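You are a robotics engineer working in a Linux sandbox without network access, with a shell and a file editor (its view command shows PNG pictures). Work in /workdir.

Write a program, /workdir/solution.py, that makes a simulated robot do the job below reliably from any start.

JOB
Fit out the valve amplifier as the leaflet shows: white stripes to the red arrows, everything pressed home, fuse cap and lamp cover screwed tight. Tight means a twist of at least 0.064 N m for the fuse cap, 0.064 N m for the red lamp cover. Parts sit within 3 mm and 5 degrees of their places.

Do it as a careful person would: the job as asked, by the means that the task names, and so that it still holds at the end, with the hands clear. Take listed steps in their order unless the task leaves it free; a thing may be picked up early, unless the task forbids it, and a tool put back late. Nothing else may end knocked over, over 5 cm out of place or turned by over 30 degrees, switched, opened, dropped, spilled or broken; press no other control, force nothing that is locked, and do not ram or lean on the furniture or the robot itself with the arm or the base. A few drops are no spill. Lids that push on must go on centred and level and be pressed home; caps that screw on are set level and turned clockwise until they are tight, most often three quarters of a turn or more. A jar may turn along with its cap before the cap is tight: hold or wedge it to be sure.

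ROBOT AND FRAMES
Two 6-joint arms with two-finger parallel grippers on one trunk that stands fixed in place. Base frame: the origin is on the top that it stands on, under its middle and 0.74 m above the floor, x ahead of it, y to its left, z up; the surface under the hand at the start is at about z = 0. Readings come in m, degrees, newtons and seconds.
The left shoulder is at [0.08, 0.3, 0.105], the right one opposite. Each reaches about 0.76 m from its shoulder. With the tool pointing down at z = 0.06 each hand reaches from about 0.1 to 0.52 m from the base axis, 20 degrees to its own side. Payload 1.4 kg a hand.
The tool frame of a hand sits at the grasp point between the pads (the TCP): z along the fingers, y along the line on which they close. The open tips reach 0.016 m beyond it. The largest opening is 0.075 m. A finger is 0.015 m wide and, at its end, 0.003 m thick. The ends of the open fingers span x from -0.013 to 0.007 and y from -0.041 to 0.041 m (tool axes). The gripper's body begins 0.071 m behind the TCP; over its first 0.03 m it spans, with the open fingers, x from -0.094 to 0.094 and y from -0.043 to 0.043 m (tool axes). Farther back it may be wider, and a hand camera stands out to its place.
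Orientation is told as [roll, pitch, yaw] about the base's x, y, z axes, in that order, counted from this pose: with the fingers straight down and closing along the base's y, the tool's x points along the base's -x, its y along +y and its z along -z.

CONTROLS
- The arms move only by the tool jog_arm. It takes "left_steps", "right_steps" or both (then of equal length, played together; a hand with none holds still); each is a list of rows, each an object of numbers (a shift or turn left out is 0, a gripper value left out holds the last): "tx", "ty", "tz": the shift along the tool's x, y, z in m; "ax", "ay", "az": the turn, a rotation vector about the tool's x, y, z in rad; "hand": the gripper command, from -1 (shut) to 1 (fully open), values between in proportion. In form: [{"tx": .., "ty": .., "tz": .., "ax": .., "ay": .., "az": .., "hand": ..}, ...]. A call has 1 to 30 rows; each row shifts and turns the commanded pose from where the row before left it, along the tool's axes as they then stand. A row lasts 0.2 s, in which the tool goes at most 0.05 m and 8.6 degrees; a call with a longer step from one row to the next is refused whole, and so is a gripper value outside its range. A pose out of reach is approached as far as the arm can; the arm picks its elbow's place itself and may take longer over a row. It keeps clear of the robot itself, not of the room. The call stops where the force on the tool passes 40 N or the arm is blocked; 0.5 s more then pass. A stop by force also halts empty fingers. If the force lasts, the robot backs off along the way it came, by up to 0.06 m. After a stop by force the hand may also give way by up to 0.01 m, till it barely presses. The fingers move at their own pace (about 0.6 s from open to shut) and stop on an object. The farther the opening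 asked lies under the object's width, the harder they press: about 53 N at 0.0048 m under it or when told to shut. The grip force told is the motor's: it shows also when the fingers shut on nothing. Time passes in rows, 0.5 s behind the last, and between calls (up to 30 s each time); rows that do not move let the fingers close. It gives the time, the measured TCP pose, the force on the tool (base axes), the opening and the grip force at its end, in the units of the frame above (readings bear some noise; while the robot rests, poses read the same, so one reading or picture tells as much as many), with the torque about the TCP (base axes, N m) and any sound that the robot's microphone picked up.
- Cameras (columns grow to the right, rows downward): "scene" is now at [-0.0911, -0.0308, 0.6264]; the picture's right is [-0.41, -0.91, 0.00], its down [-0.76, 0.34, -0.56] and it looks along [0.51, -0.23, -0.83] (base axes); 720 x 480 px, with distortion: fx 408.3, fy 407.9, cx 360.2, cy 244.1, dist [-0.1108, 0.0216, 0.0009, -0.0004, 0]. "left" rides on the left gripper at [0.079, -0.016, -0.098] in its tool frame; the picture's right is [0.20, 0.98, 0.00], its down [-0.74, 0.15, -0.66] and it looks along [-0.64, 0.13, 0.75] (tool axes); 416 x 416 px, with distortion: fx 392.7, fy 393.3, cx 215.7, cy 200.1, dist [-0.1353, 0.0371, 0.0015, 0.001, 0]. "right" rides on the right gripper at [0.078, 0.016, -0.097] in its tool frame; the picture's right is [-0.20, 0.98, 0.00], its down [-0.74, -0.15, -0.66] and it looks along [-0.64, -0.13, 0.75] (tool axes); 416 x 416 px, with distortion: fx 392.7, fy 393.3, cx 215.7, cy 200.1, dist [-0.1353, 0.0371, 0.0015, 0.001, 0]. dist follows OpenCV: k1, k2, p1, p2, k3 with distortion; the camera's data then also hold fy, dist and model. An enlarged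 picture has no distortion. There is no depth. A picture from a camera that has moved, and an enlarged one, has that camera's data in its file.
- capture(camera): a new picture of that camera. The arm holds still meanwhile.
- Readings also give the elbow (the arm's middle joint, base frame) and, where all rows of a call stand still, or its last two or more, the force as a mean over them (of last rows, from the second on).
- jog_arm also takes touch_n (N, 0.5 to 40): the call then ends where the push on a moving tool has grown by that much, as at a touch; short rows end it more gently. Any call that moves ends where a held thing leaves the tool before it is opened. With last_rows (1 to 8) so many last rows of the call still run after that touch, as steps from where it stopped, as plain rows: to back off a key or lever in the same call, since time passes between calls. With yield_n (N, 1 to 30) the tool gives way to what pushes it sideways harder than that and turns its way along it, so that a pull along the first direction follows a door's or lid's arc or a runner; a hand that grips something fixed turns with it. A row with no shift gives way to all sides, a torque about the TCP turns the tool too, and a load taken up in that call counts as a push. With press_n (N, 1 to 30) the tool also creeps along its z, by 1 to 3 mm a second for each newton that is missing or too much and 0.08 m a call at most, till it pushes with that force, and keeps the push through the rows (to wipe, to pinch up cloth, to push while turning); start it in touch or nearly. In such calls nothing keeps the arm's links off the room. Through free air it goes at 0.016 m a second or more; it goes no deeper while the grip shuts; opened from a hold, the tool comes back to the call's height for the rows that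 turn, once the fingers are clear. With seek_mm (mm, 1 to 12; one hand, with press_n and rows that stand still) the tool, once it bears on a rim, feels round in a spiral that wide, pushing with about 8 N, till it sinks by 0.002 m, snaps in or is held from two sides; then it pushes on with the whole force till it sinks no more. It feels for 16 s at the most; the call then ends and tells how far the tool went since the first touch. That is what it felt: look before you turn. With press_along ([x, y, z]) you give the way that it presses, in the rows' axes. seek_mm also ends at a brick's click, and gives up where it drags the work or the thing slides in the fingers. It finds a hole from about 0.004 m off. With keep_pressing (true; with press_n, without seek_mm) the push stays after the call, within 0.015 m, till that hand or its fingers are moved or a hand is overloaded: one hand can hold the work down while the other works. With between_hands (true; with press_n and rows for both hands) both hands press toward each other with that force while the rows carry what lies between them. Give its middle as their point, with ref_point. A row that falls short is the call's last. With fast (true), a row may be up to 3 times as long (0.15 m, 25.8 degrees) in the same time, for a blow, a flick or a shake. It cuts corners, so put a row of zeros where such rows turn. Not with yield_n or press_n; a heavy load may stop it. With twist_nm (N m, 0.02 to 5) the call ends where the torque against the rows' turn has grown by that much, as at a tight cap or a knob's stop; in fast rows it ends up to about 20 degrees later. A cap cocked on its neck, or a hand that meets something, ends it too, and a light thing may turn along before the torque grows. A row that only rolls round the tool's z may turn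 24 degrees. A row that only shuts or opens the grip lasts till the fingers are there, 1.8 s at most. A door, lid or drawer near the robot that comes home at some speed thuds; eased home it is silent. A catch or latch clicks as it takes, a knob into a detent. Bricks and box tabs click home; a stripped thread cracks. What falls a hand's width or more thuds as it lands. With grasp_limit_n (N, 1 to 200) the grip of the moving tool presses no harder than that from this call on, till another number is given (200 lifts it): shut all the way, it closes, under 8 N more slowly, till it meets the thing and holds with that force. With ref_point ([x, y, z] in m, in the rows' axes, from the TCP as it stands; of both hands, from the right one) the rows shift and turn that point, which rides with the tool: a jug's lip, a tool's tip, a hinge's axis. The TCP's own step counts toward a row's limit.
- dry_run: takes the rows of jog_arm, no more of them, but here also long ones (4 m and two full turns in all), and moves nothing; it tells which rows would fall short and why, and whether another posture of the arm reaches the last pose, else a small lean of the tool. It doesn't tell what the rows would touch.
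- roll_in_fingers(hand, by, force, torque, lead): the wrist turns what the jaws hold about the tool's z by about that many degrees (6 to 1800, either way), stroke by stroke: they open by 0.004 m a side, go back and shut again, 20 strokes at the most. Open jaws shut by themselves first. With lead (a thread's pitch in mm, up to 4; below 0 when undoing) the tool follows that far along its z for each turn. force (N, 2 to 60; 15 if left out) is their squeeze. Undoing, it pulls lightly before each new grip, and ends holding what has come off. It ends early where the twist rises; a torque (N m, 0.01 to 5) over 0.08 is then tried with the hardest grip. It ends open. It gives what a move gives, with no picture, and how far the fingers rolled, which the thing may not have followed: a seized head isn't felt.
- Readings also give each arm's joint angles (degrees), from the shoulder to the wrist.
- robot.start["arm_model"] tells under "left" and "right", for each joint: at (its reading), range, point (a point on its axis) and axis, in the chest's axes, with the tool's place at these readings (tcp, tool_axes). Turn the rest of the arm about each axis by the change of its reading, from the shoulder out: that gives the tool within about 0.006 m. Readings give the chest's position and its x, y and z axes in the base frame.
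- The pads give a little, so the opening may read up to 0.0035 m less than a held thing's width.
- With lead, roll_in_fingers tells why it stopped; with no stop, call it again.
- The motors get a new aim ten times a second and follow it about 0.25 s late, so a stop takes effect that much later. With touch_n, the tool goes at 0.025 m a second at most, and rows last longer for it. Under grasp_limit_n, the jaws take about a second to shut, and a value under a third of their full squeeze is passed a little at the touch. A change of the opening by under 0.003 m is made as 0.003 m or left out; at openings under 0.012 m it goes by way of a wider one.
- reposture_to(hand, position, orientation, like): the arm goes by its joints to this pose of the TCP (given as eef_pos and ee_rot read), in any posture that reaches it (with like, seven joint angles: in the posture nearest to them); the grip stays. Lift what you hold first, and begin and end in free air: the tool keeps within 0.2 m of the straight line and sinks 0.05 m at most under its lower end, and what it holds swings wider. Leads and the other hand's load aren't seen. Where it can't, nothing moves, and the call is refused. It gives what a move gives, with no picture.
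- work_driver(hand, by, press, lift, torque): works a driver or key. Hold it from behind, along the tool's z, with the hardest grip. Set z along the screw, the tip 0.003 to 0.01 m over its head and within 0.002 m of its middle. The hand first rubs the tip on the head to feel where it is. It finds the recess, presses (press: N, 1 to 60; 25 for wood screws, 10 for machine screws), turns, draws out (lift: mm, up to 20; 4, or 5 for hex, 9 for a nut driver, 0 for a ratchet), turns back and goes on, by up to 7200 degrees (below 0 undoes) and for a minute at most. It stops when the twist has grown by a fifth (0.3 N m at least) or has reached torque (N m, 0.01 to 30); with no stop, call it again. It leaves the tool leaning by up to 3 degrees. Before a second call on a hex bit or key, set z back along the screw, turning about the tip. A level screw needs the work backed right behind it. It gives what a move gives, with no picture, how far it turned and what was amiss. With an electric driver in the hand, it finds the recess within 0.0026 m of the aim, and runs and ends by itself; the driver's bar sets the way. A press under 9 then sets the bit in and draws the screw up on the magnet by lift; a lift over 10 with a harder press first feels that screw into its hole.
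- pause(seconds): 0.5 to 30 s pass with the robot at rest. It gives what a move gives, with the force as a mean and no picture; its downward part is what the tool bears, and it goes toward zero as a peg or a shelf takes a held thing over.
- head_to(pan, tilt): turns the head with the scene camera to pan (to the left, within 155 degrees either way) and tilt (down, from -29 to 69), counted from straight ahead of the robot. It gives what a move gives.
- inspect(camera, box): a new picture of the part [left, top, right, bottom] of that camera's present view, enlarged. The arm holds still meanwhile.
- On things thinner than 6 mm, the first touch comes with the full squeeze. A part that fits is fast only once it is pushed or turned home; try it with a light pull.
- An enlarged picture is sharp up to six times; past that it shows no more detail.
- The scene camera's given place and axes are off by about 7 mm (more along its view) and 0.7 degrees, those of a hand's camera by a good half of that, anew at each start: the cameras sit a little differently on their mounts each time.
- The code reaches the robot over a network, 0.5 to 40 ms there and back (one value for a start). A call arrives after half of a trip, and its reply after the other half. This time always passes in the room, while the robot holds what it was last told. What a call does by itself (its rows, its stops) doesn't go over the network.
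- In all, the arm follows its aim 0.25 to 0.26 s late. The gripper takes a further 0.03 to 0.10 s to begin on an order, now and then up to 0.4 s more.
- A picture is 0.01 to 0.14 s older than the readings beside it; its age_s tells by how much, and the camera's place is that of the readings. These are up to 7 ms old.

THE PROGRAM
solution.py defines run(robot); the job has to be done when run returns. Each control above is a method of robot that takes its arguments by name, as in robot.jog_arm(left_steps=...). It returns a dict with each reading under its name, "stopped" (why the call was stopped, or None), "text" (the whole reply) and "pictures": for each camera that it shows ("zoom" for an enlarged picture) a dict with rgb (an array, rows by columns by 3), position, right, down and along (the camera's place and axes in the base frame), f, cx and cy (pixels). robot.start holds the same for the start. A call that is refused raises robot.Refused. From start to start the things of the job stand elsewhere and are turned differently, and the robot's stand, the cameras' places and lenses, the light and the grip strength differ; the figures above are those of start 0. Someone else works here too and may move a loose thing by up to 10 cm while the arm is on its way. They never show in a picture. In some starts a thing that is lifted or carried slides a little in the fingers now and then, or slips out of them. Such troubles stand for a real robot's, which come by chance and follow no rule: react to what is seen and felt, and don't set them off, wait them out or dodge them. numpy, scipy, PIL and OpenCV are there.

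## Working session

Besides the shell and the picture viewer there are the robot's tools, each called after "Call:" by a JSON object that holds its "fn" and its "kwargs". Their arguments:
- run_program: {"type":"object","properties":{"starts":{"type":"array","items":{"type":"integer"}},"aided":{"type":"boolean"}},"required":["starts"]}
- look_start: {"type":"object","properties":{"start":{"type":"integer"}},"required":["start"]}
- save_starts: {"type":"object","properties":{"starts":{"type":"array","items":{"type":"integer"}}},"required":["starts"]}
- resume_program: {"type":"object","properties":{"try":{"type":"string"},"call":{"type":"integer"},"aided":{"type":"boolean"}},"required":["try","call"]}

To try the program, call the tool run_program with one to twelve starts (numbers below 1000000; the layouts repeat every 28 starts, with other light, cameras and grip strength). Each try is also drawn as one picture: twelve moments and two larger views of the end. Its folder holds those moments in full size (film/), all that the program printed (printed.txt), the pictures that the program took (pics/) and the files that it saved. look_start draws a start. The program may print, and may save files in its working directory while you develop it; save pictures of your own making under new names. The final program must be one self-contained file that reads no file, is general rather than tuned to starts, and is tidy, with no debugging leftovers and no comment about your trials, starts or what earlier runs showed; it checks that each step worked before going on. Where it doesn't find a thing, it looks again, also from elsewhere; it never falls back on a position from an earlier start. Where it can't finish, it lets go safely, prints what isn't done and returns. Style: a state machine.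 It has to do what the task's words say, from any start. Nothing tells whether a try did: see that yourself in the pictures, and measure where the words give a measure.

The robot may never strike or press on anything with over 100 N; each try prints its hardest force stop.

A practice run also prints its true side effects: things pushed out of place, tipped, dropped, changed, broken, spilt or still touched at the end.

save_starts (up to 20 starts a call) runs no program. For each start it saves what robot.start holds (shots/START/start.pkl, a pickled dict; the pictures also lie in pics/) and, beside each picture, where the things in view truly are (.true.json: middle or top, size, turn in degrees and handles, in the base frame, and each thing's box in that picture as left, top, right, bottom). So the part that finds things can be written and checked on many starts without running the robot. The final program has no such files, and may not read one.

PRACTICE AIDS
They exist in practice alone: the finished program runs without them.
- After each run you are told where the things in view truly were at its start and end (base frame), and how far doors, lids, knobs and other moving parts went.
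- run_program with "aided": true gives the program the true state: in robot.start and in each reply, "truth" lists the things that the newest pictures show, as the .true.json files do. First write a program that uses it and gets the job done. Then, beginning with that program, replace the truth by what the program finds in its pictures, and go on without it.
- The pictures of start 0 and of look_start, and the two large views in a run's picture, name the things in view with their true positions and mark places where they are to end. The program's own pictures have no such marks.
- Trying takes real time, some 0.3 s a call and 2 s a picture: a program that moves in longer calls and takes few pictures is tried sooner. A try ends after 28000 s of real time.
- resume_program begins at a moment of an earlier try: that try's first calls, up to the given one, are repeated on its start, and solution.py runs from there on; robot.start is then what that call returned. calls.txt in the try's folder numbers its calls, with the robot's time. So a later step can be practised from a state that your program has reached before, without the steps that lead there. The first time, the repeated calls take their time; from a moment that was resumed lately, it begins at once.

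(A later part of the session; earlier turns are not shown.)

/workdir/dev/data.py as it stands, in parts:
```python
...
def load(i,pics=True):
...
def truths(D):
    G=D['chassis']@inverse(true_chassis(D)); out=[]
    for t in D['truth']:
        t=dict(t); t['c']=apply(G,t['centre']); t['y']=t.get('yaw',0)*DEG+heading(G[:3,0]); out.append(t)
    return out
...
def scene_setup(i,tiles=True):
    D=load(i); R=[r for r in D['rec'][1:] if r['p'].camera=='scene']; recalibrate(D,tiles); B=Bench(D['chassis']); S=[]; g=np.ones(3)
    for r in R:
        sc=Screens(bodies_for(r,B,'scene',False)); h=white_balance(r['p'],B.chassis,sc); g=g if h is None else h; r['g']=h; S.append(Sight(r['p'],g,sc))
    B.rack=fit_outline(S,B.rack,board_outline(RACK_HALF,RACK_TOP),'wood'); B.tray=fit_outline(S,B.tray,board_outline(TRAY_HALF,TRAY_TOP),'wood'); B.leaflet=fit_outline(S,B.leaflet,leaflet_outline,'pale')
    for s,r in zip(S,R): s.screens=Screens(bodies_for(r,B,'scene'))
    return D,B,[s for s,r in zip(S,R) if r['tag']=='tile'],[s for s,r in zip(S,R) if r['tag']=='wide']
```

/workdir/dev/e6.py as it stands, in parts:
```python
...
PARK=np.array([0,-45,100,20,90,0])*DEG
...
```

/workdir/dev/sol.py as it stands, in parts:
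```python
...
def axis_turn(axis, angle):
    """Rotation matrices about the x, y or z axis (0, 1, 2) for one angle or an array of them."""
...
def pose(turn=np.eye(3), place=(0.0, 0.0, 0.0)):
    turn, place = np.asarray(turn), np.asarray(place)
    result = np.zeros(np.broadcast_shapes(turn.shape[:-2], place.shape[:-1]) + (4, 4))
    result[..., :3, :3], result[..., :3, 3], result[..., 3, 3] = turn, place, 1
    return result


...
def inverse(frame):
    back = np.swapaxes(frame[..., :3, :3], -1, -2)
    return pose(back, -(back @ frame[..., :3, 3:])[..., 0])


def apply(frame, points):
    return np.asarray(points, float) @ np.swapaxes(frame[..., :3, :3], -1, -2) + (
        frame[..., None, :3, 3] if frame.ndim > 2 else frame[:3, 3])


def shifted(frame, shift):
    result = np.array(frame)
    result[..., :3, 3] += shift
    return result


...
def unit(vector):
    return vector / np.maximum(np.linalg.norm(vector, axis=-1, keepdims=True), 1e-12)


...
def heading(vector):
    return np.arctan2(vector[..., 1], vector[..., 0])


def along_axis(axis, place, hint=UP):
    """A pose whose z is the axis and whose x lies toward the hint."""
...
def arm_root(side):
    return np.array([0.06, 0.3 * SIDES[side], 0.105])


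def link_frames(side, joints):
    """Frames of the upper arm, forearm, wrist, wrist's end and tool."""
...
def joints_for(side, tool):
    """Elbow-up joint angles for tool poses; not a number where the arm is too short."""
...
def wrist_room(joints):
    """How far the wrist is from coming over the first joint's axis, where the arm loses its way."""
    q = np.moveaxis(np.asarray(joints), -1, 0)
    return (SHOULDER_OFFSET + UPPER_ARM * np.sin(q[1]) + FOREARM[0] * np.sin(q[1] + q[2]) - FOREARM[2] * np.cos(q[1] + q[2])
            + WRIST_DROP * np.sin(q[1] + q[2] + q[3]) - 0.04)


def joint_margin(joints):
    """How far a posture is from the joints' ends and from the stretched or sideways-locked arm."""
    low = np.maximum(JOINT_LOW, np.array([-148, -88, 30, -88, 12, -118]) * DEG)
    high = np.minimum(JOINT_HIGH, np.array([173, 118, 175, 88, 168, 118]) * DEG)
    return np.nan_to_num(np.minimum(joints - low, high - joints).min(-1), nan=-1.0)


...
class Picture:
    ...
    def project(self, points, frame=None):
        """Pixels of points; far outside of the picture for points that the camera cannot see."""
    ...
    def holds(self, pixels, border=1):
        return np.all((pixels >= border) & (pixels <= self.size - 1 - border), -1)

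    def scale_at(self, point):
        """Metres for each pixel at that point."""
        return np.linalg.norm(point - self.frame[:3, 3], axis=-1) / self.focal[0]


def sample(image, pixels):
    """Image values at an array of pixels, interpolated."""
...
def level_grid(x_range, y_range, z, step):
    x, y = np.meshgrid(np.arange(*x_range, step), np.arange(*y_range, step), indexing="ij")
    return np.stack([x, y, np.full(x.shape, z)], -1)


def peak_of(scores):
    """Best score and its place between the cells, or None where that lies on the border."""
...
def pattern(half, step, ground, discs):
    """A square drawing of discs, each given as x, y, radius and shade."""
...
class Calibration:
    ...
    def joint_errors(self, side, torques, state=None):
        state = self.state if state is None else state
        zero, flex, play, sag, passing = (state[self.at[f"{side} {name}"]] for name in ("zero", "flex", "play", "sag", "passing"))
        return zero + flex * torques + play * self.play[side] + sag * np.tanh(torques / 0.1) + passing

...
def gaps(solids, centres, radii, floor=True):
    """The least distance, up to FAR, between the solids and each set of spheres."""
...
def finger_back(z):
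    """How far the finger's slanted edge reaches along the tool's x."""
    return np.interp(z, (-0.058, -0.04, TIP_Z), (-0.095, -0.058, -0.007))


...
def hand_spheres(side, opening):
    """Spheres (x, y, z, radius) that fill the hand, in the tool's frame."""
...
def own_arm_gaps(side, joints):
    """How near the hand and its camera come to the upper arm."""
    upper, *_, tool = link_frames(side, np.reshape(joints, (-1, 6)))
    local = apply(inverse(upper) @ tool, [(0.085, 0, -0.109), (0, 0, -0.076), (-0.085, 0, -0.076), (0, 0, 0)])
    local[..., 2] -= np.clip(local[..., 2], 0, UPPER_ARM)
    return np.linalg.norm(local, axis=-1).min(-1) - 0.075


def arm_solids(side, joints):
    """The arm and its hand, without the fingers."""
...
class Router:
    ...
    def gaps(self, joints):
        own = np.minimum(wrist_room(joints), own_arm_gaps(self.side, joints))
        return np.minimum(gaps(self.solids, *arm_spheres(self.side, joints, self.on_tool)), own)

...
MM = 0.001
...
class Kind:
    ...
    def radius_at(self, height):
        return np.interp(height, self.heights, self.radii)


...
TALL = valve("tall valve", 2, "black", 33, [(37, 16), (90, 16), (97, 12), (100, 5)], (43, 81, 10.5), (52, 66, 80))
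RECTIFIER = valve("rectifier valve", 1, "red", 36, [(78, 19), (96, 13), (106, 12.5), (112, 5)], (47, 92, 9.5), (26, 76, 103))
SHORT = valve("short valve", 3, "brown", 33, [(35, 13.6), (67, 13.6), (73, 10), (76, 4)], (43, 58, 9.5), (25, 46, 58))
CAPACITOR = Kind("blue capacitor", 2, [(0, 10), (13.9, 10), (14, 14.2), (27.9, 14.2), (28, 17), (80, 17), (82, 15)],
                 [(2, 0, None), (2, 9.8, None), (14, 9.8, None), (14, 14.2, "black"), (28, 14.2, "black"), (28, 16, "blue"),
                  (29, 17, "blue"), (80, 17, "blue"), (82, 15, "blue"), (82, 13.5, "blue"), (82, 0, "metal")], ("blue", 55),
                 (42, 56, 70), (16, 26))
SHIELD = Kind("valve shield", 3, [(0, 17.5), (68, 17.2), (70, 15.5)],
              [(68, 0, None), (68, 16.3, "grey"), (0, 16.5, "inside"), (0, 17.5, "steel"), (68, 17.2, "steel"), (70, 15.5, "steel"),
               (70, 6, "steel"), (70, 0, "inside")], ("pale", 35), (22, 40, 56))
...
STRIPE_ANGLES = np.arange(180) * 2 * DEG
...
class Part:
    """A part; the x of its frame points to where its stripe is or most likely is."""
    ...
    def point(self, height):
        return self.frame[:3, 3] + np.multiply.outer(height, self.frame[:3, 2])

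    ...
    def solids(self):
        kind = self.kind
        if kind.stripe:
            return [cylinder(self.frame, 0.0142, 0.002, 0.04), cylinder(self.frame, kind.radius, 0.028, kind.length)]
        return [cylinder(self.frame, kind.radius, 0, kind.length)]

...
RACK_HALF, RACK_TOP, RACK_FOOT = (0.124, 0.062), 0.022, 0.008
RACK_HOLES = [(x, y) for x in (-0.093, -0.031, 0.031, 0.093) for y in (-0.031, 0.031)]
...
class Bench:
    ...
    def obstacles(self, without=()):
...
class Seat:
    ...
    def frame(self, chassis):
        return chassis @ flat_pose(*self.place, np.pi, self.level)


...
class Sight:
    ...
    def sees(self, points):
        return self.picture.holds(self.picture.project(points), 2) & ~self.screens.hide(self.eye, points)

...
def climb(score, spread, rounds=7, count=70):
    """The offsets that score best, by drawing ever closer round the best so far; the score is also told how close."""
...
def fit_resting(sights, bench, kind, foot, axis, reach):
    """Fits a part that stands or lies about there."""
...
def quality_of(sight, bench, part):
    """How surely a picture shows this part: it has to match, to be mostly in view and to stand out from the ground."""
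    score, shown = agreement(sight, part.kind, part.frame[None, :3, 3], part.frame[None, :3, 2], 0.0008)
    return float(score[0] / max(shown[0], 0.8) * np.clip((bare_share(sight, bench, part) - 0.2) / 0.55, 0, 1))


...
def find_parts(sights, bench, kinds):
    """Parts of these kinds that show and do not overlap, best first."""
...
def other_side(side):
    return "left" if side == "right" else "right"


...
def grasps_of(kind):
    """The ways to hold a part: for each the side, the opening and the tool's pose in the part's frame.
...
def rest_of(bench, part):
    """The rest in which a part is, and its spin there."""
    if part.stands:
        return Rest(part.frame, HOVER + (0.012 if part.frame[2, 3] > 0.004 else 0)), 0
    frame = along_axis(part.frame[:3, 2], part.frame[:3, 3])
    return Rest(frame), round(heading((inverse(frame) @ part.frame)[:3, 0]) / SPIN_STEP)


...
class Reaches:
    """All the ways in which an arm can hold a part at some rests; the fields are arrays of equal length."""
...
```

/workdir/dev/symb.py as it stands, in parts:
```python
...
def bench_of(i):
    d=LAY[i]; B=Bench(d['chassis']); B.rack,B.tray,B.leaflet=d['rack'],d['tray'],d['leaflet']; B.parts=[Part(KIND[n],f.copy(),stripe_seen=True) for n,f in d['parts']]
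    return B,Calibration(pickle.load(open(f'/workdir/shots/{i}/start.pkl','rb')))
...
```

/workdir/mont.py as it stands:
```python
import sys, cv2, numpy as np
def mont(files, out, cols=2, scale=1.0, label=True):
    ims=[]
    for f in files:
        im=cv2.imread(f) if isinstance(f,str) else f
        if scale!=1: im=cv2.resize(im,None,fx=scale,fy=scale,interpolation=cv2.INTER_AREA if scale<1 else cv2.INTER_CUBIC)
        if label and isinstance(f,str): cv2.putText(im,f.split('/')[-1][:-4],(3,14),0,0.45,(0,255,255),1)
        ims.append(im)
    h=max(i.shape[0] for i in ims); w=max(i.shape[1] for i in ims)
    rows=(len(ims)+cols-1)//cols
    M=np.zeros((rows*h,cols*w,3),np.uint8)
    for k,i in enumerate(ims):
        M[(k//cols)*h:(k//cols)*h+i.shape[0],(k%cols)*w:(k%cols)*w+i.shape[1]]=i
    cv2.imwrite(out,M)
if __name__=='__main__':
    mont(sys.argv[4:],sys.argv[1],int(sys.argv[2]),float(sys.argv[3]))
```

View /tmp/a.png

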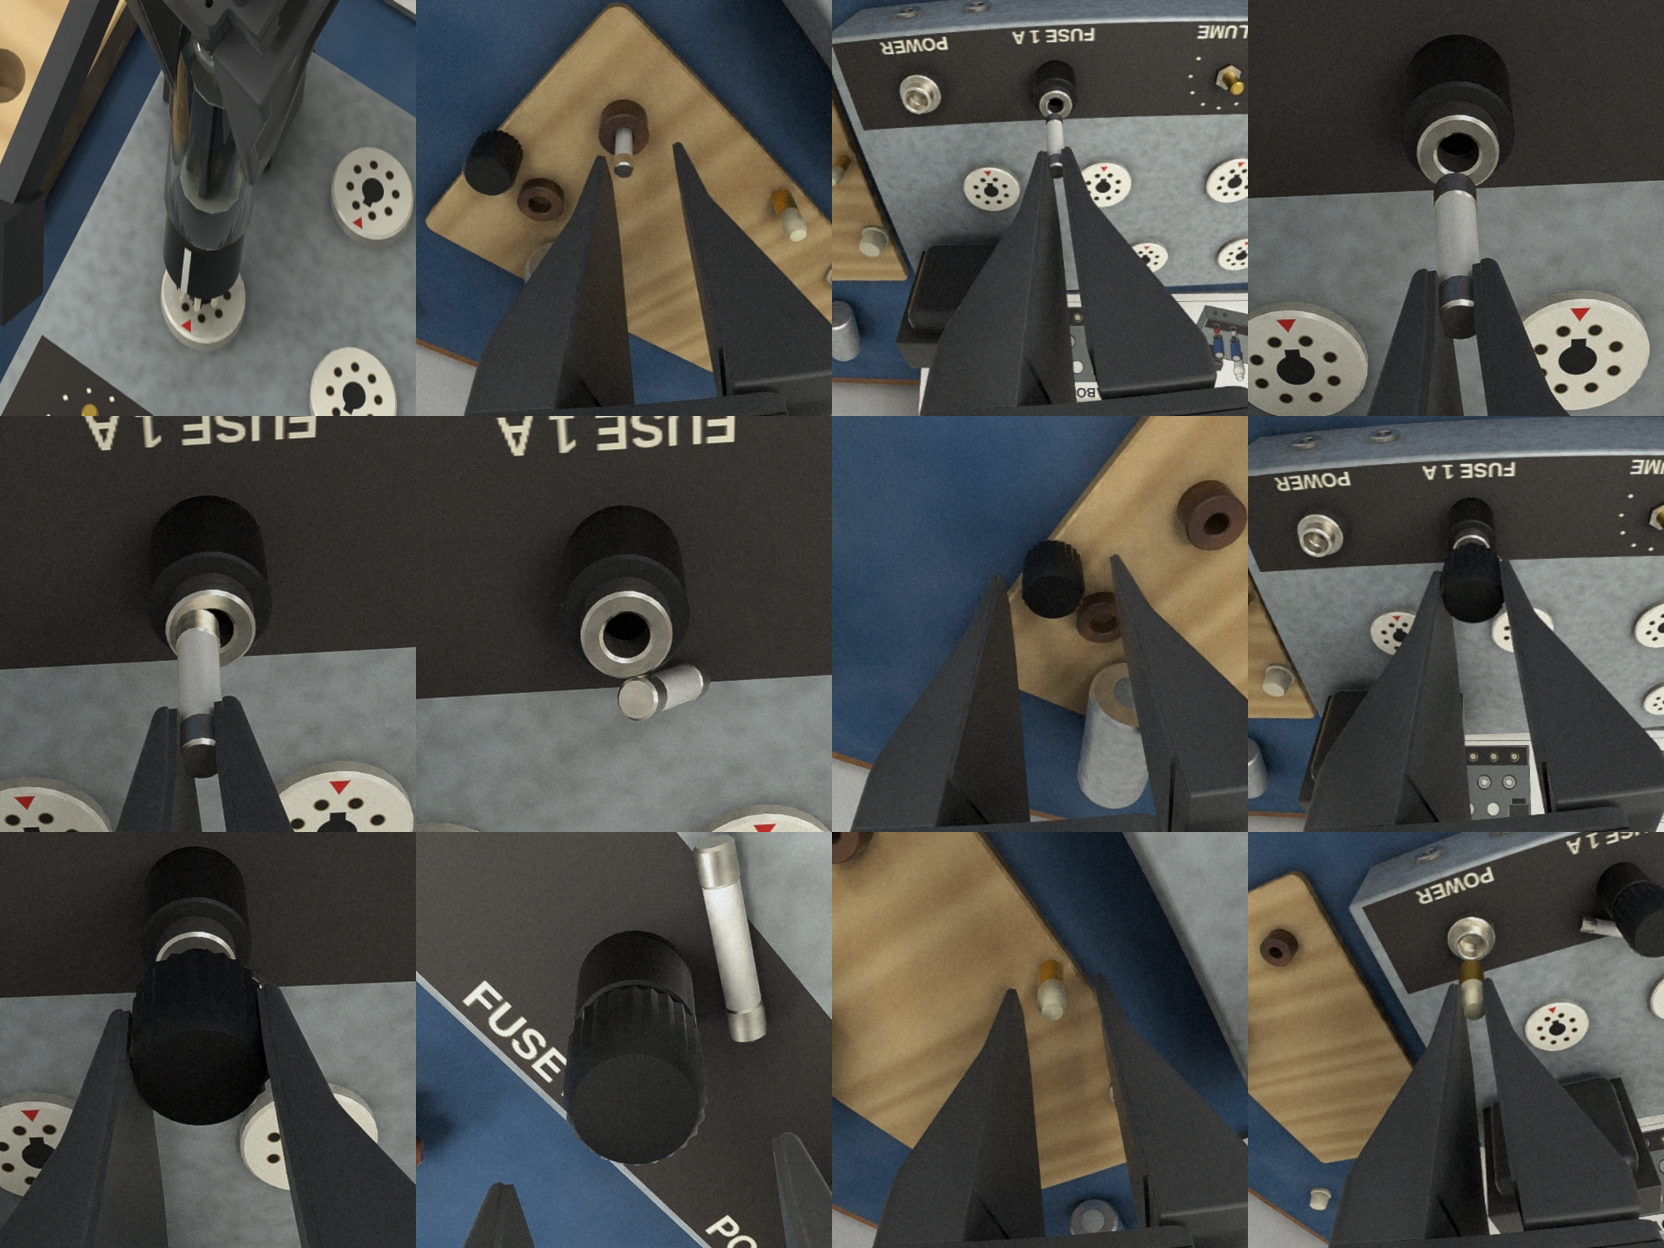

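```bash
cd /workdir/dev; rm -f /tmp/a.png; python3 - <<'E'
from data import *
ims=[]
for i in (0,1,2,3,4,5,6,7):
    D=load(i); T=truths(D)
    for t in T:
        if t['name']=='valve shield':
            best=None
            for r in D['rec']:
                p=r['p']; px=p.project(t['c']); s=.05/p.scale_at(t['c'])
                if p.holds(px,s*.7) and any(u['name']=='valve shield' and np.linalg.norm(np.subtract(u.get('centre',[0,0,0]),t['centre']))<.01 for u in r['truth']):
                    if best is None or s>best[0]: best=(s,p,px)
            if best:
                s,p,px=best; im=cv2.getRectSubPix(p.rgb[...,::-1].copy(),(int(2*s),int(2*s)),tuple(map(float,px))); im=cv2.resize(im,(200,200),interpolation=cv2.INTER_CUBIC)
                a=p.project(t['c']+.045*np.array([np.cos(t['y']),np.sin(t['y']),0])); cv2.circle(im,tuple(np.round((a-px)/s*100+100).astype(int).tolist()),3,(0,255,0),-1)
                cv2.putText(im,f"{i} {p.camera} {t['tilt']}",(2,12),0,.4,(0,255,255)); ims.append(im)
mont(ims,'/tmp/a.png',8)
E
```

```text
(no output)
```

View /tmp/a.png

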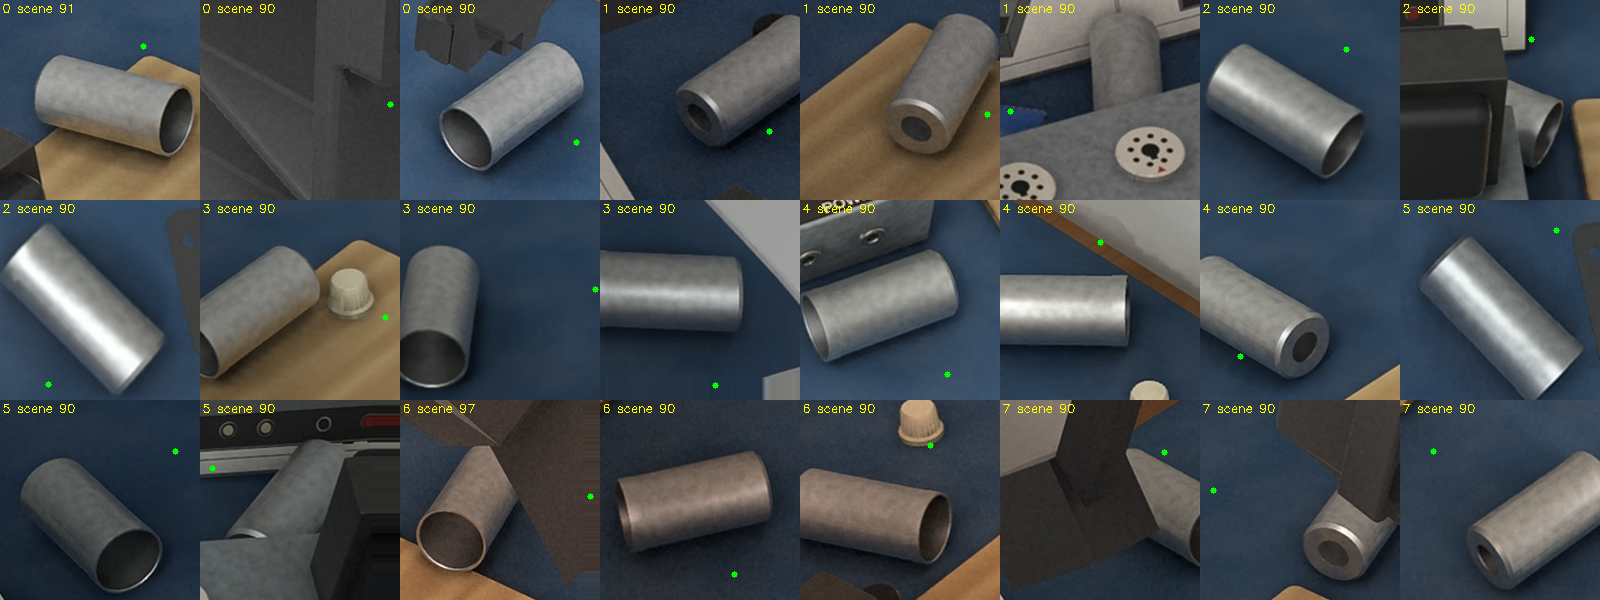

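```bash
cd /workdir; mkdir -p bak; cp -r src bak/src_$(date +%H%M)
cat > /tmp/w/tight.py <<'E'
import sys; sys.path.insert(0,'/workdir/dev')
from symb import *
def surface(kind):
    heights=np.union1d(kind.heights,np.linspace(0,kind.length,9)); a=np.arange(12)*np.pi/6
    r=kind.radius_at(heights)[:,None]
    return np.stack(np.broadcast_arrays(r*np.cos(a),r*np.sin(a),heights[:,None]),-1).reshape(-1,3)
def tight_pick(C,B,part,side,N=6000,SKEW=25):
    kind=part.kind; solids=B.obstacles([part])+arm_solids(other_side(side),PARK); pts=apply(part.frame,surface(kind)); own=part.solids()
    shut=hand_spheres(side,0); wide=hand_spheres(side,1.0)-shut; err=C.joint_errors(side,np.zeros(6)); palm=shut[shut[:,2]<-.06]
    lo,hi=(0.018 if kind.stripe else 0.003),kind.length-.004
    az=heading(part.middle-arm_root(side))
    def tools_for(v):
        turn=axis_turn(2,az)@axis_turn(1,v[:,0])@axis_turn(0,v[:,1])@axis_turn(2,v[:,2])@TOOL_DOWN
        h=np.clip(v[:,3],lo,hi); bite=np.clip(v[:,4],.0015,.012); cx=np.clip(v[:,5],finger_back(TIP_Z-bite)+.003,.004)
        T=pose(turn,part.point(h))@pose(place=np.stack([-cx,0*cx,bite-TIP_Z],-1))
        x,y,z=np.moveaxis(apply(inverse(T),pts),-1,0)
        m=(z<TIP_Z+.006)&(x<FINGER_EDGE_X+.006)&(x>finger_back(z)-.006)
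        w=np.maximum(np.where(m,abs(y),0).max(1),kind.radius_at(h))
        return T,2*(w+.003),bite
    def score(v):
        T,op,bite=tools_for(v); skew=np.arcsin(np.clip(abs(T[:,:3,1]@part.frame[:3,2]),0,1))
        way=unit(-T[:,:3,2]+np.clip(v[:,6:7],0,3)*UP)
        qs=[joints_for(side,shifted(T,way*d)) for d in (0,.02,.04)]
        margin=np.min([joint_margin(q-err) for q in qs],0)
        good=np.flatnonzero((margin>2*DEG)&(op<FULL_OPENING)&((skew<SKEW*DEG)|(kind.length<.03)))
        out=np.full(len(v),-1.0); gap=out.copy()
        if len(good):
            hand=shut+wide*op[good,None,None]; g=[]
            for k,q in enumerate(qs):
                q=q[good]; fr=link_frames(side,q); cen=np.concatenate([apply(f,s[:,:3]) for f,s in zip(fr,LINK_SPHERES)]+[apply(fr[-1],hand[...,:3])],1)
                g.append(np.minimum(gaps(solids,cen,np.concatenate(LINK_SPHERES+[shut])[:,3]),np.minimum(wrist_room(q),own_arm_gaps(side,q))))
            g.append(gaps(own,apply(T[good],palm[:,:3]),palm[:,3],floor=False))
            gap[good]=np.min(g,0)
            out[good]=np.minimum(gap[good],.008)-.003*np.minimum(skew[good],np.pi/2-skew[good]+.2)/(25*DEG)+.6*np.minimum(bite[good],.005)
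        return out,gap,op,skew,bite
    ch=np.random.default_rng(0); low=np.array([-75*DEG,-60*DEG,-np.pi,lo,.0015,-.01,0]); high=np.array([75*DEG,60*DEG,np.pi,hi,.008,.004,1.5])
    v=ch.uniform(low,high,(N,7)); s=score(v)[0]; best=[]
    for k in range(5):
        b=np.argmax(s)
        if s[b]<=-1: break
        v0=v[b]; s[np.linalg.norm(v[:,:3]-v0[:3],axis=1)<.5]=-1
        v1=v0+climb(lambda d,c:score(v0+d)[0],(high-low)*[.06,.06,.025,.15,.2,.2,.2],8,64); r=[x[0] for x in score(v1[None])]
        best.append((r[0],r[1]*1000,r[2]*1000,r[3]/DEG,r[4]*1000,*(v1[:3]/DEG),side))
    return max(best) if best else (-1,)
if __name__=='__main__':
  for i in range(28):
    B,C=bench_of(i); parts=B.parts
    for p in parts:
        rest,spin=rest_of(B,p); G=grasps_of(p.kind)
        if len(Reaches(C,B.obstacles([p]),[rest],G).cost): continue
        t=time.time(); r=max(tight_pick(C,B,p,s) for s in SIDES); o=''
        if r[0]<0 or r[1]<2:
            B.parts=[]; r2=max(tight_pick(C,B,p,s) for s in SIDES); B.parts=parts; o='<<< alone '+str(np.array(r2[1:-1]))
        print(i,p.kind.name,apply(inverse(B.chassis),p.middle)*1000,'h%.0f'%(heading((inverse(B.chassis)@p.frame)[:3,2])/DEG),np.array(r[1:-1]),r[-1][:1] if len(r)>1 else '','%.1fs'%(time.time()-t),o,flush=True)
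E
cd /tmp/w; python3 tight.py
```

```text
0 blue capacitor [124.5 180.   16. ] h125 [  3.2  40.1   3.2   6.8   1.8  -6.1 -78.2] r 1.2s 
0 short valve [146.5 124.   14. ] h176 [  5.4  36.6   6.2   3.7 -25.7  11.9 -22.2] r 1.3s 
0 fuse cap [ 268.5 -379.     9. ] h0 [  8.6  30.1   8.9   4.7 -43.6  17.7  30.1] r 0.4s 
1 tall valve [192.5 308.   15. ] h-144 [  8.3  37.8   0.    5.9 -20.4  27.7  62.1] l 0.9s 
1 rectifier valve [171.5 237.   18. ] h59 [  7.7  38.5  14.4   4.9 -12.   11.3  41.9] r 1.1s 
1 valve shield [ 239.5 -318.    17. ] h90 [  8.1  40.7   0.9   3.6 -19.5   3.7 117.3] r 0.4s 
1 fuse cap [ 265.5 -356.     9. ] h0 [  7.1  29.4   7.5   6.9 -42.1   4.7  -5.9] r 0.4s 
2 blue capacitor [173.5 251.   17. ] h-110 [ 9.6 40.   0.   5.9 -4.8  4.7 66.8] l 1.2s 
2 red lamp cover [ -59.5 -289.    16. ] h-69 [ 6.1 26.   0.2  2.1  0.  11.  90.1] r 1.4s 
3 short valve [-149.5  -82.    14. ] h175 [ 8.1 39.5 12.4  4.2  3.6  7.7 32.6] r 1.1s 
3 short valve [270.5 305.   14. ] h65 [  7.4  44.9  15.3   5.1 -45.8  15.9  10.2] r 0.7s 
4 blue capacitor [143.5 159.   16. ] h149 [ 6.5 40.   0.1  4.9 -4.8 -7.7 -2.9] l 1.2s 
4 short valve [136.5 114.   14. ] h153 [  6.7  34.4   0.2   3.1 -17.8   7.3 -67. ] r 1.2s 
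6 red lamp cover [  -2.5 -216.     8. ] h-25 [  8.1  42.8  68.2   1.5   0.4   2.  -58.8] r 0.9s 
6 cream knob [ 240.5 -376.     9. ] h0 [  9.   29.    0.    5.5 -40.3 -19.  -21. ] r 0.5s 
7 blue capacitor [252.5 315.   17. ] h74 [  9.   39.1   0.    5.1 -37.1  16.2  40.8] r 0.7s 
7 short valve [-171.5 -106.    14. ] h148 [ 6.7 38.6 11.4  4.8  5.9 11.1 18.5] r 1.0s 
7 red lamp cover [  95.5 -253.    17. ] h92 [  7.6  26.6   3.2   1.5  -0.9  -1.8 -59.4] r 0.6s 
8 rectifier valve [291.5 295.   17. ] h101 [ 10.   39.8   0.    6.4 -25.2 -15.4  96.8] l 0.4s 
9 blue capacitor [161.5 252.   17. ] h87 [  3.2  55.1  23.7   4.9 -19.9 -34.5 -29.4] l 1.1s 
9 red lamp cover [-120.5  -15.     9. ] h-48 [  7.5  26.    0.2   3.5 -31.7  13.9  19.7] l 1.8s 
10 tall valve [139.5 196.   16. ] h56 [ 8.  38.   0.2  5.3 -5.3  6.6 90.1] l 1.1s 
11 red lamp cover [ -91.5 -319.    17. ] h-79 [   7.    49.7   84.5    4.7  -28.    38.1 -130.7] r 0.7s 
11 cream knob [ 210.5 -258.     9. ] h0 [  8.2  33.1  12.2   2.8 -12.2   1.8 -74.5] r 0.6s 
11 cream knob [ -33.5 -222.    14. ] h21 [  8.1  37.7  30.2   4.9  19.    3.6 -58.1] r 1.4s 
12 tall valve [130.5  87.   15. ] h86 [  8.2  37.5   0.2   4.1 -10.8 -33.1 -52.2] l 0.9s 
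12 blue capacitor [ 69.5 376.   17. ] h3 [  2.9  40.    0.4   5.  -37.   -8.5   9.3] l 1.0s 
12 cream knob [-170.5 -460.     9. ] h0 [  7.8  30.6   3.6   4.1 -39.6  22.7  30.1] r 0.5s 
13 blue capacitor [-58.5 371.   17. ] h175 [  4.2  40.    0.1   4.6  12.  -35.1  11.3] l 0.9s 
13 blue capacitor [ 25.5 209.   16. ] h-3 [ -6.   40.    0.1   6.  -12.3 -30.8 -43.2] r 2.0s <<< alone [ -6.5  40.    0.    5.5 -15.6  -9.   40.7]
14 valve shield [ 254.5 -417.    18. ] h-78 [  9.2  40.6   0.    5.8 -41.9 -25.4 -44.8] r 0.3s 
14 cream knob [ 129.  -272.7    8.5] h0 [  4.5  29.    0.1   6.1 -32.5  11.9  17.8] r 0.6s 
16 short valve [134.5  72.   14. ] h84 [   8.5   33.1    0.     5.1    6.3   -4.1 -108.8] r 0.9s 
16 valve shield [  88.5 -477.    18. ] h1 [  5.3  40.7   0.1   4.4 -33.1  -0.   56.7] r 0.4s 
16 red lamp cover [ 149.5 -152.     9. ] h-164 [  8.   42.9  85.2   2.9 -11.1 -16.3 -55.7] r 0.7s 
17 blue capacitor [142.5 152.   17. ] h2 [  7.9  40.1   0.6   6.5  -9.4   0.9 -32. ] r 1.0s 
17 cream knob [-208.5 -113.     9. ] h0 [  5.7  32.1  11.4   5.6  17.1  35.8 -80.5] r 1.4s 
18 short valve [-150.5  -70.    14. ] h-178 [ 8.  38.1 12.7  4.   2.9  8.2 35.1] r 1.0s 
18 valve shield [ 159.5 -463.    18. ] h-164 [  8.1  40.6   0.2   3.4 -34.2  18.4  61.5] r 0.4s 
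18 red lamp cover [ -20.5 -376.     8. ] h-165 [   6.8   26.     0.1    2.4    3.9   -9.8 -111.7] r 0.5s 
18 cream knob [ 261.5 -262.     9. ] h0 [   8.9   29.9    2.3    5.2  -20.5   25.6 -126.6] r 0.5s 
18 cream knob [ 123.5 -306.    10. ] h-17 [  8.   29.    0.    3.2 -24.1   7.6  16.5] r 0.5s 
18 cream knob [  77.5 -466.     9. ] h0 [  9.3  28.6   0.    5.2 -43.3 -13.  -13.4] r 0.5s 
21 valve shield [ 137.5 -144.    18. ] h-176 [  6.1  40.7   0.2   4.3 -10.2   2.6   6.4] r 0.9s 
21 cream knob [  42.5 -213.    10. ] h-77 [  7.1  31.2   8.6   3.1   6.7  16.5 -69. ] r 1.2s 
22 valve shield [ 200.5 -262.    18. ] h148 [ 10.2  40.9   0.    5.4 -27.5   6.2  -9.3] r 0.4s 
22 red lamp cover [ 275.5 -290.     9. ] h12 [  8.1  26.6   1.7   1.7 -38.6  24.4  27.3] r 0.5s 
22 cream knob [ 132.5 -149.     9. ] h0 [  8.1  30.5   5.4   4.    4.5 -10.3  95.1] r 0.7s 
25 red lamp cover [ 152.5 -180.     9. ] h-34 [ 8.  39.8 84.9  1.9 -2.6  5.7 65. ] r 0.6s 
26 cream knob [ -91.5 -463.     9. ] h0 [  8.5  28.3   0.    5.2 -42.2  -9.9 -10.8] r 0.6s 
27 short valve [322.5 290.   14. ] h-25 [  6.6  51.   23.2   1.5 -44.8 -16.2 -15.7] l 0.8s 
27 short valve [134.5 189.   14. ] h45 [  8.1  34.3   5.3   2.7 -17.   18.9  18. ] r 1.1s 
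27 cream knob [  70.5 -213.    10. ] h69 [  5.   29.9   6.7   5.    3.2   1.6 -76.1] r 0.7s 
```

```bash
cd /workdir/dev; rm -f /tmp/a.png; python3 - <<'E'
from data import *
LAY=pickle.load(open('/workdir/dev/layouts.pkl','rb'))
ims=[]
for i in (0,2,3,5,6,9):
    D,B,tiles,wides=scene_setup(i)
    c=apply(B.rack,[0,0,RACK_TOP]); cand=[r['p'] for r in D['rec'] if r['tag'] in('tile',) and r['p'].holds(r['p'].project(c),20)]
    p=min(cand,key=lambda p:np.linalg.norm(p.project(c)/p.size-.5))
    hands=[r['p'] for r in D['rec'] if r['tag']=='cal' and r['p'].holds(r['p'].project(apply(B.rack,[0,-.04,RACK_TOP])),0)]
    for p in [p]+hands[:1]:
        g=level_grid((-.135,.135),(-.075,.075),RACK_TOP,.0005); px=p.project(apply(B.rack,g)); im=sample(p.rgb[...,::-1].copy(),px)*p.holds(px)[...,None]
        im=np.ascontiguousarray(im.astype(np.uint8))
        for x,y in RACK_HOLES: cv2.circle(im,(int((y+.075)/.0005),int((x+.135)/.0005)),23,(0,255,0),1)
        ims.append(im)
mont(ims[:10],'/tmp/a.png',5)
E
```

```text
(no output)
```

View /tmp/a.png

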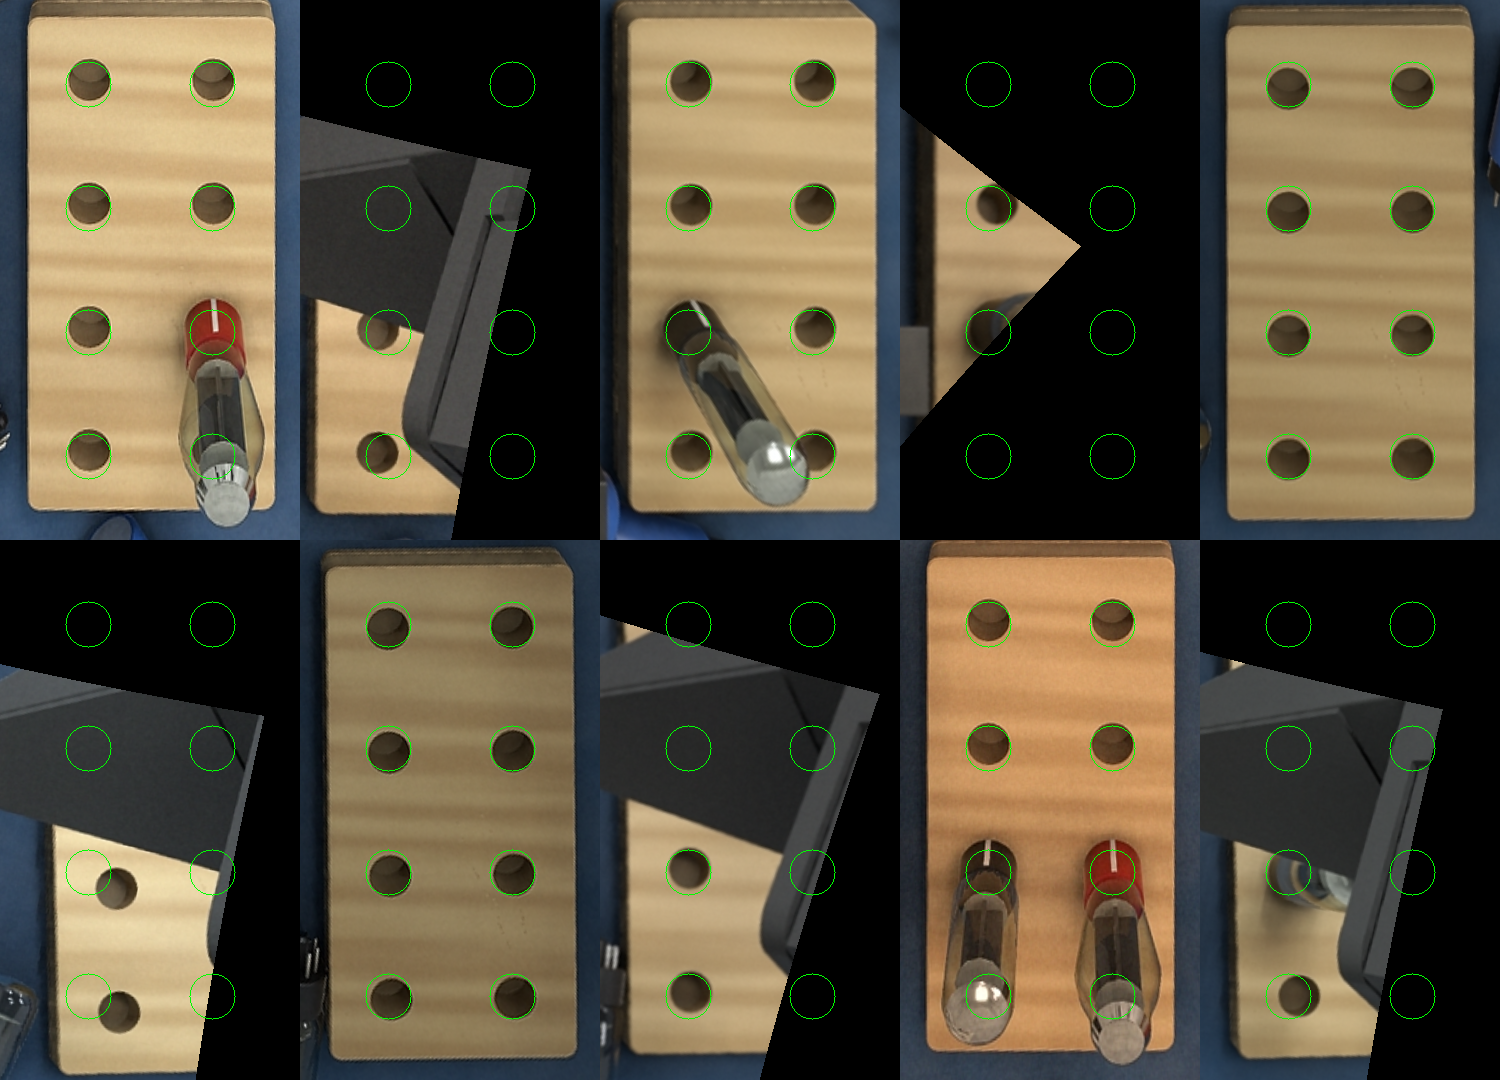

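```bash
cd /workdir; cat > /tmp/w/stripe.py <<'E'
import sys; sys.path.insert(0,'/workdir/dev')
from data import *
def stripe_profile(sight,part):
    ring=np.stack([np.cos(STRIPE_ANGLES),np.sin(STRIPE_ANGLES),0*STRIPE_ANGLES],-1)@part.frame[:3,:3].T
    points=part.point(np.linspace(*part.kind.stripe,9)*MM)[:,None]+0.0143*ring
    facing=ring@unit(sight.eye-points.mean((0,1)))
    shows=sight.sees(points)
    white=sample(sight.rgb,sight.picture.project(points)).min(-1)
    ridge=white-np.maximum(np.roll(white,4,1),np.roll(white,-4,1))
    ridge=np.nanpercentile(np.where(shows,ridge,np.nan),30,axis=0)
    ok=(shows.sum(0)>=4)&(facing>.3)
    return np.where(ok,ridge,np.nan),np.nanmedian(white,0),facing
ims=[];sh=[]
for i in range(0,10):
    D,B,tiles,wides=scene_setup(i); P=find_parts(tiles,B,[CAPACITOR,SHORT,RECTIFIER,TALL,SHIELD])
    for p in P:
        if p.quality<.3: continue
        s=p.sight; pic=s.picture
        if p.kind.stripe:
            r,w,f=stripe_profile(s,p); c=p.point(.025); h=.025
            if np.isnan(r).all(): continue
            k=np.nanargmax(r); txt='%.0f w%.0f f%.1f'%(r[k],w[k],f[k]); key=r[k]
            line=apply(p.frame,[[.0143*np.cos(STRIPE_ANGLES[k]),.0143*np.sin(STRIPE_ANGLES[k]),z] for z in (.005,.012)])
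        else:
            top=p.point(p.kind.length); ft,ax=fit_resting([s],B,p.kind,top,-p.frame[:3,2],.002); q2=quality_of(s,B,Part(p.kind,along_axis(ax,ft)))
            c=p.middle;h=.05; txt='%.2f d%.3f f%.1f'%(p.quality,p.quality-q2,unit(s.eye-c)@p.frame[:3,2]); line=p.point(np.array([-.01,0])); key=p.quality-q2
        px=pic.project(c); z=h/pic.scale_at(c); im=cv2.resize(cv2.getRectSubPix(pic.rgb[...,::-1].copy(),(int(2*z),int(2*z)),tuple(map(float,px))),(130,130),interpolation=cv2.INTER_CUBIC)
        a=np.round((pic.project(line)-px)/z*65+65).astype(int); cv2.line(im,tuple(a[0].tolist()),tuple(a[1].tolist()),(0,255,0),1); cv2.putText(im,txt,(1,11),0,.38,(0,255,255))
        (ims if p.kind.stripe else sh).append((key,im))
mont([i for k,i in sorted(ims,key=lambda t:-t[0])]+[i for k,i in sorted(sh,key=lambda t:-t[0])],'/tmp/a.png',13)
E
rm -f /tmp/a.png; python3 /tmp/w/stripe.py
```

```text
(no output)
```

View /tmp/a.png

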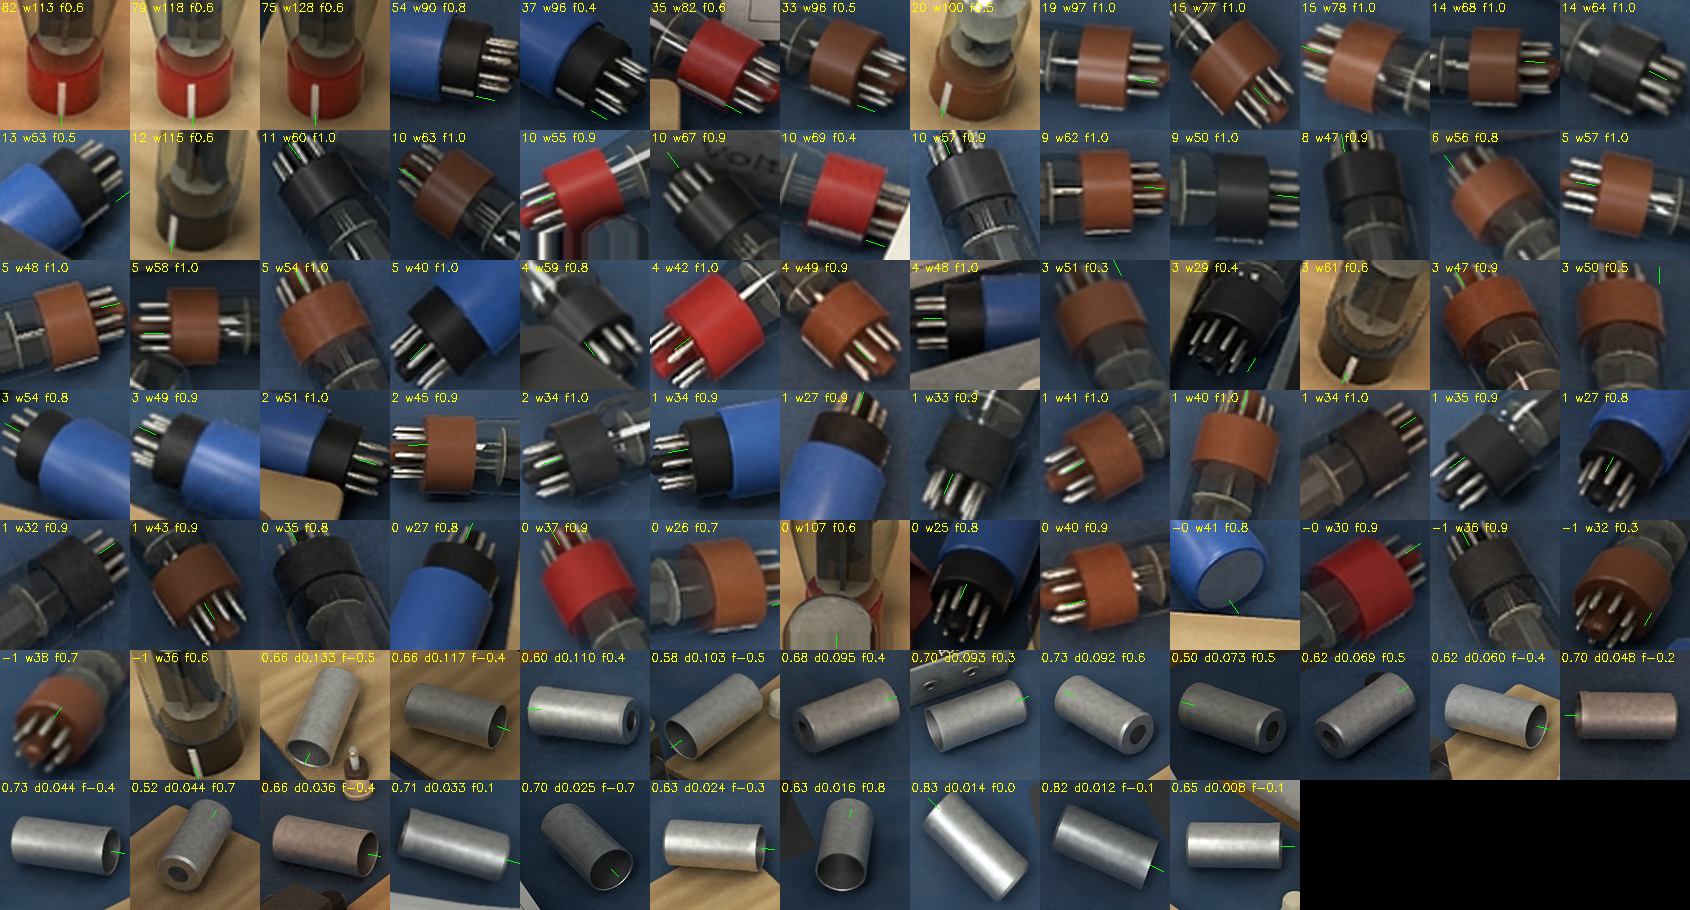

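```bash
cd /workdir; cat > /tmp/w/pol.py <<'E'
import sys; sys.path.insert(0,'/workdir/dev')
from data import *
sh=[]
for i in range(0,28):
    D,B,tiles,wides=scene_setup(i); P=find_parts(tiles,B,[SHIELD])
    for p in P:
        if p.quality<.4: continue
        s=p.sight; pic=s.picture; f=unit(s.eye-p.middle)@p.frame[:3,2]
        face=p.frame@pose(place=(0,0,p.kind.length*(f>0))); step=.0006
        if abs(f)<.2 or s.sees(apply(face@pose(place=(0,0,.001*np.sign(f))),[[.008,0,0],[-.008,0,0],[0,.008,0],[0,-.008,0]])).mean()<1: continue
        dr=pattern(.0105,step,1,[(0,0,.006,0)]); n=len(dr)//2+14; cells=np.arange(-n,n+1)*step
        grid=np.stack(np.broadcast_arrays(cells[:,None],cells,0.),-1); patch=sample(pic.rgb.mean(2).astype(np.float32),pic.project(apply(face,grid)))
        pk=peak_of(cv2.matchTemplate(patch,dr,cv2.TM_CCOEFF_NORMED)); v=pk[0] if pk else 0
        px=pic.project(face[:3,3]); z=.03/pic.scale_at(p.middle); im=cv2.resize(cv2.getRectSubPix(pic.rgb[...,::-1].copy(),(int(2*z),int(2*z)),tuple(map(float,px))),(110,110),interpolation=cv2.INTER_CUBIC)
        cv2.putText(im,'%.2f f%.2f'%(v,abs(f)),(1,11),0,.38,(0,255,255)); sh.append((v,im))
mont([i for k,i in sorted(sh,key=lambda t:-t[0])],'/tmp/a.png',12)
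E
rm -f /tmp/a.png; python3 /tmp/w/pol.py
```

```text
(no output)
```

View /tmp/a.png

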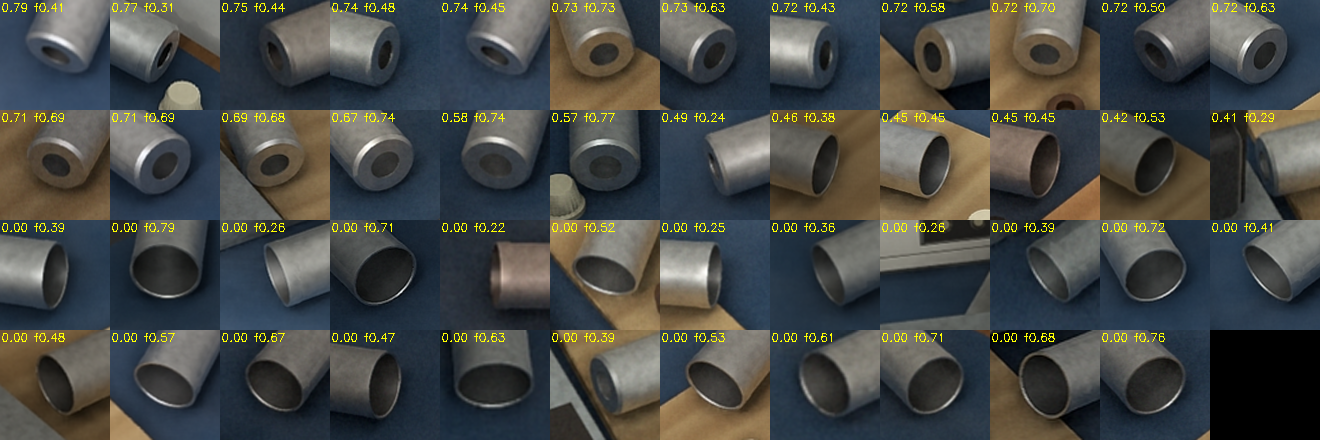

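```bash
cd /workdir; cat > /tmp/w/pol2.py <<'E'
import sys; sys.path.insert(0,'/workdir/dev')
from data import *
import os
if not os.path.exists('/tmp/w/sh.pkl'):
  out=[]
  for i in range(0,28):
    D,B,tiles,wides=scene_setup(i); P=find_parts(tiles,B,[SHIELD])
    for p in P:
        if p.quality<.4: continue
        s=p.sight; f=unit(s.eye-p.middle)@p.frame[:3,2]; face=p.frame@pose(place=(0,0,p.kind.length*(f>0)))
        if abs(f)<.2 or s.sees(apply(face@pose(place=(0,0,.001*np.sign(f))),[[.008,0,0],[-.008,0,0],[0,.008,0],[0,-.008,0]])).mean()<1: continue
        out.append((s.picture,s.tones.astype(np.float16),face,f))
  pickle.dump(out,open('/tmp/w/sh.pkl','wb'))
sh=[]
for pic,tones,face,f in pickle.load(open('/tmp/w/sh.pkl','rb')):
    tones=tones.astype(np.float32); cen=level_grid((-.008,.008),(-.008,.008),0,.0007).reshape(-1,1,3); ring=np.array([(np.cos(a),np.sin(a),0) for a in np.arange(20)*np.pi/10])
    t=[sample(tones,pic.project(apply(face,cen+r*ring))) for r in (.0038,.0061,.0087,.011)]
    d=lambda a,b: np.linalg.norm(a-b,axis=-1)
    v=np.percentile(d(t[1],t[2])-np.maximum(d(t[0],t[1]),d(t[2],t[3])),35,axis=1).max()
    px=pic.project(face[:3,3]); z=.03/pic.scale_at(face[:3,3]); im=cv2.resize(cv2.getRectSubPix(pic.rgb[...,::-1].copy(),(int(2*z),int(2*z)),tuple(map(float,px))),(110,110),interpolation=cv2.INTER_CUBIC)
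    cv2.putText(im,'%.2f f%.2f'%(v,abs(f)),(1,11),0,.38,(0,255,255)); sh.append((v,im))
mont([i for k,i in sorted(sh,key=lambda t:-t[0])],'/tmp/a.png',12)
E
rm -f /tmp/a.png; python3 /tmp/w/pol2.py
```

```text
(no output)
```

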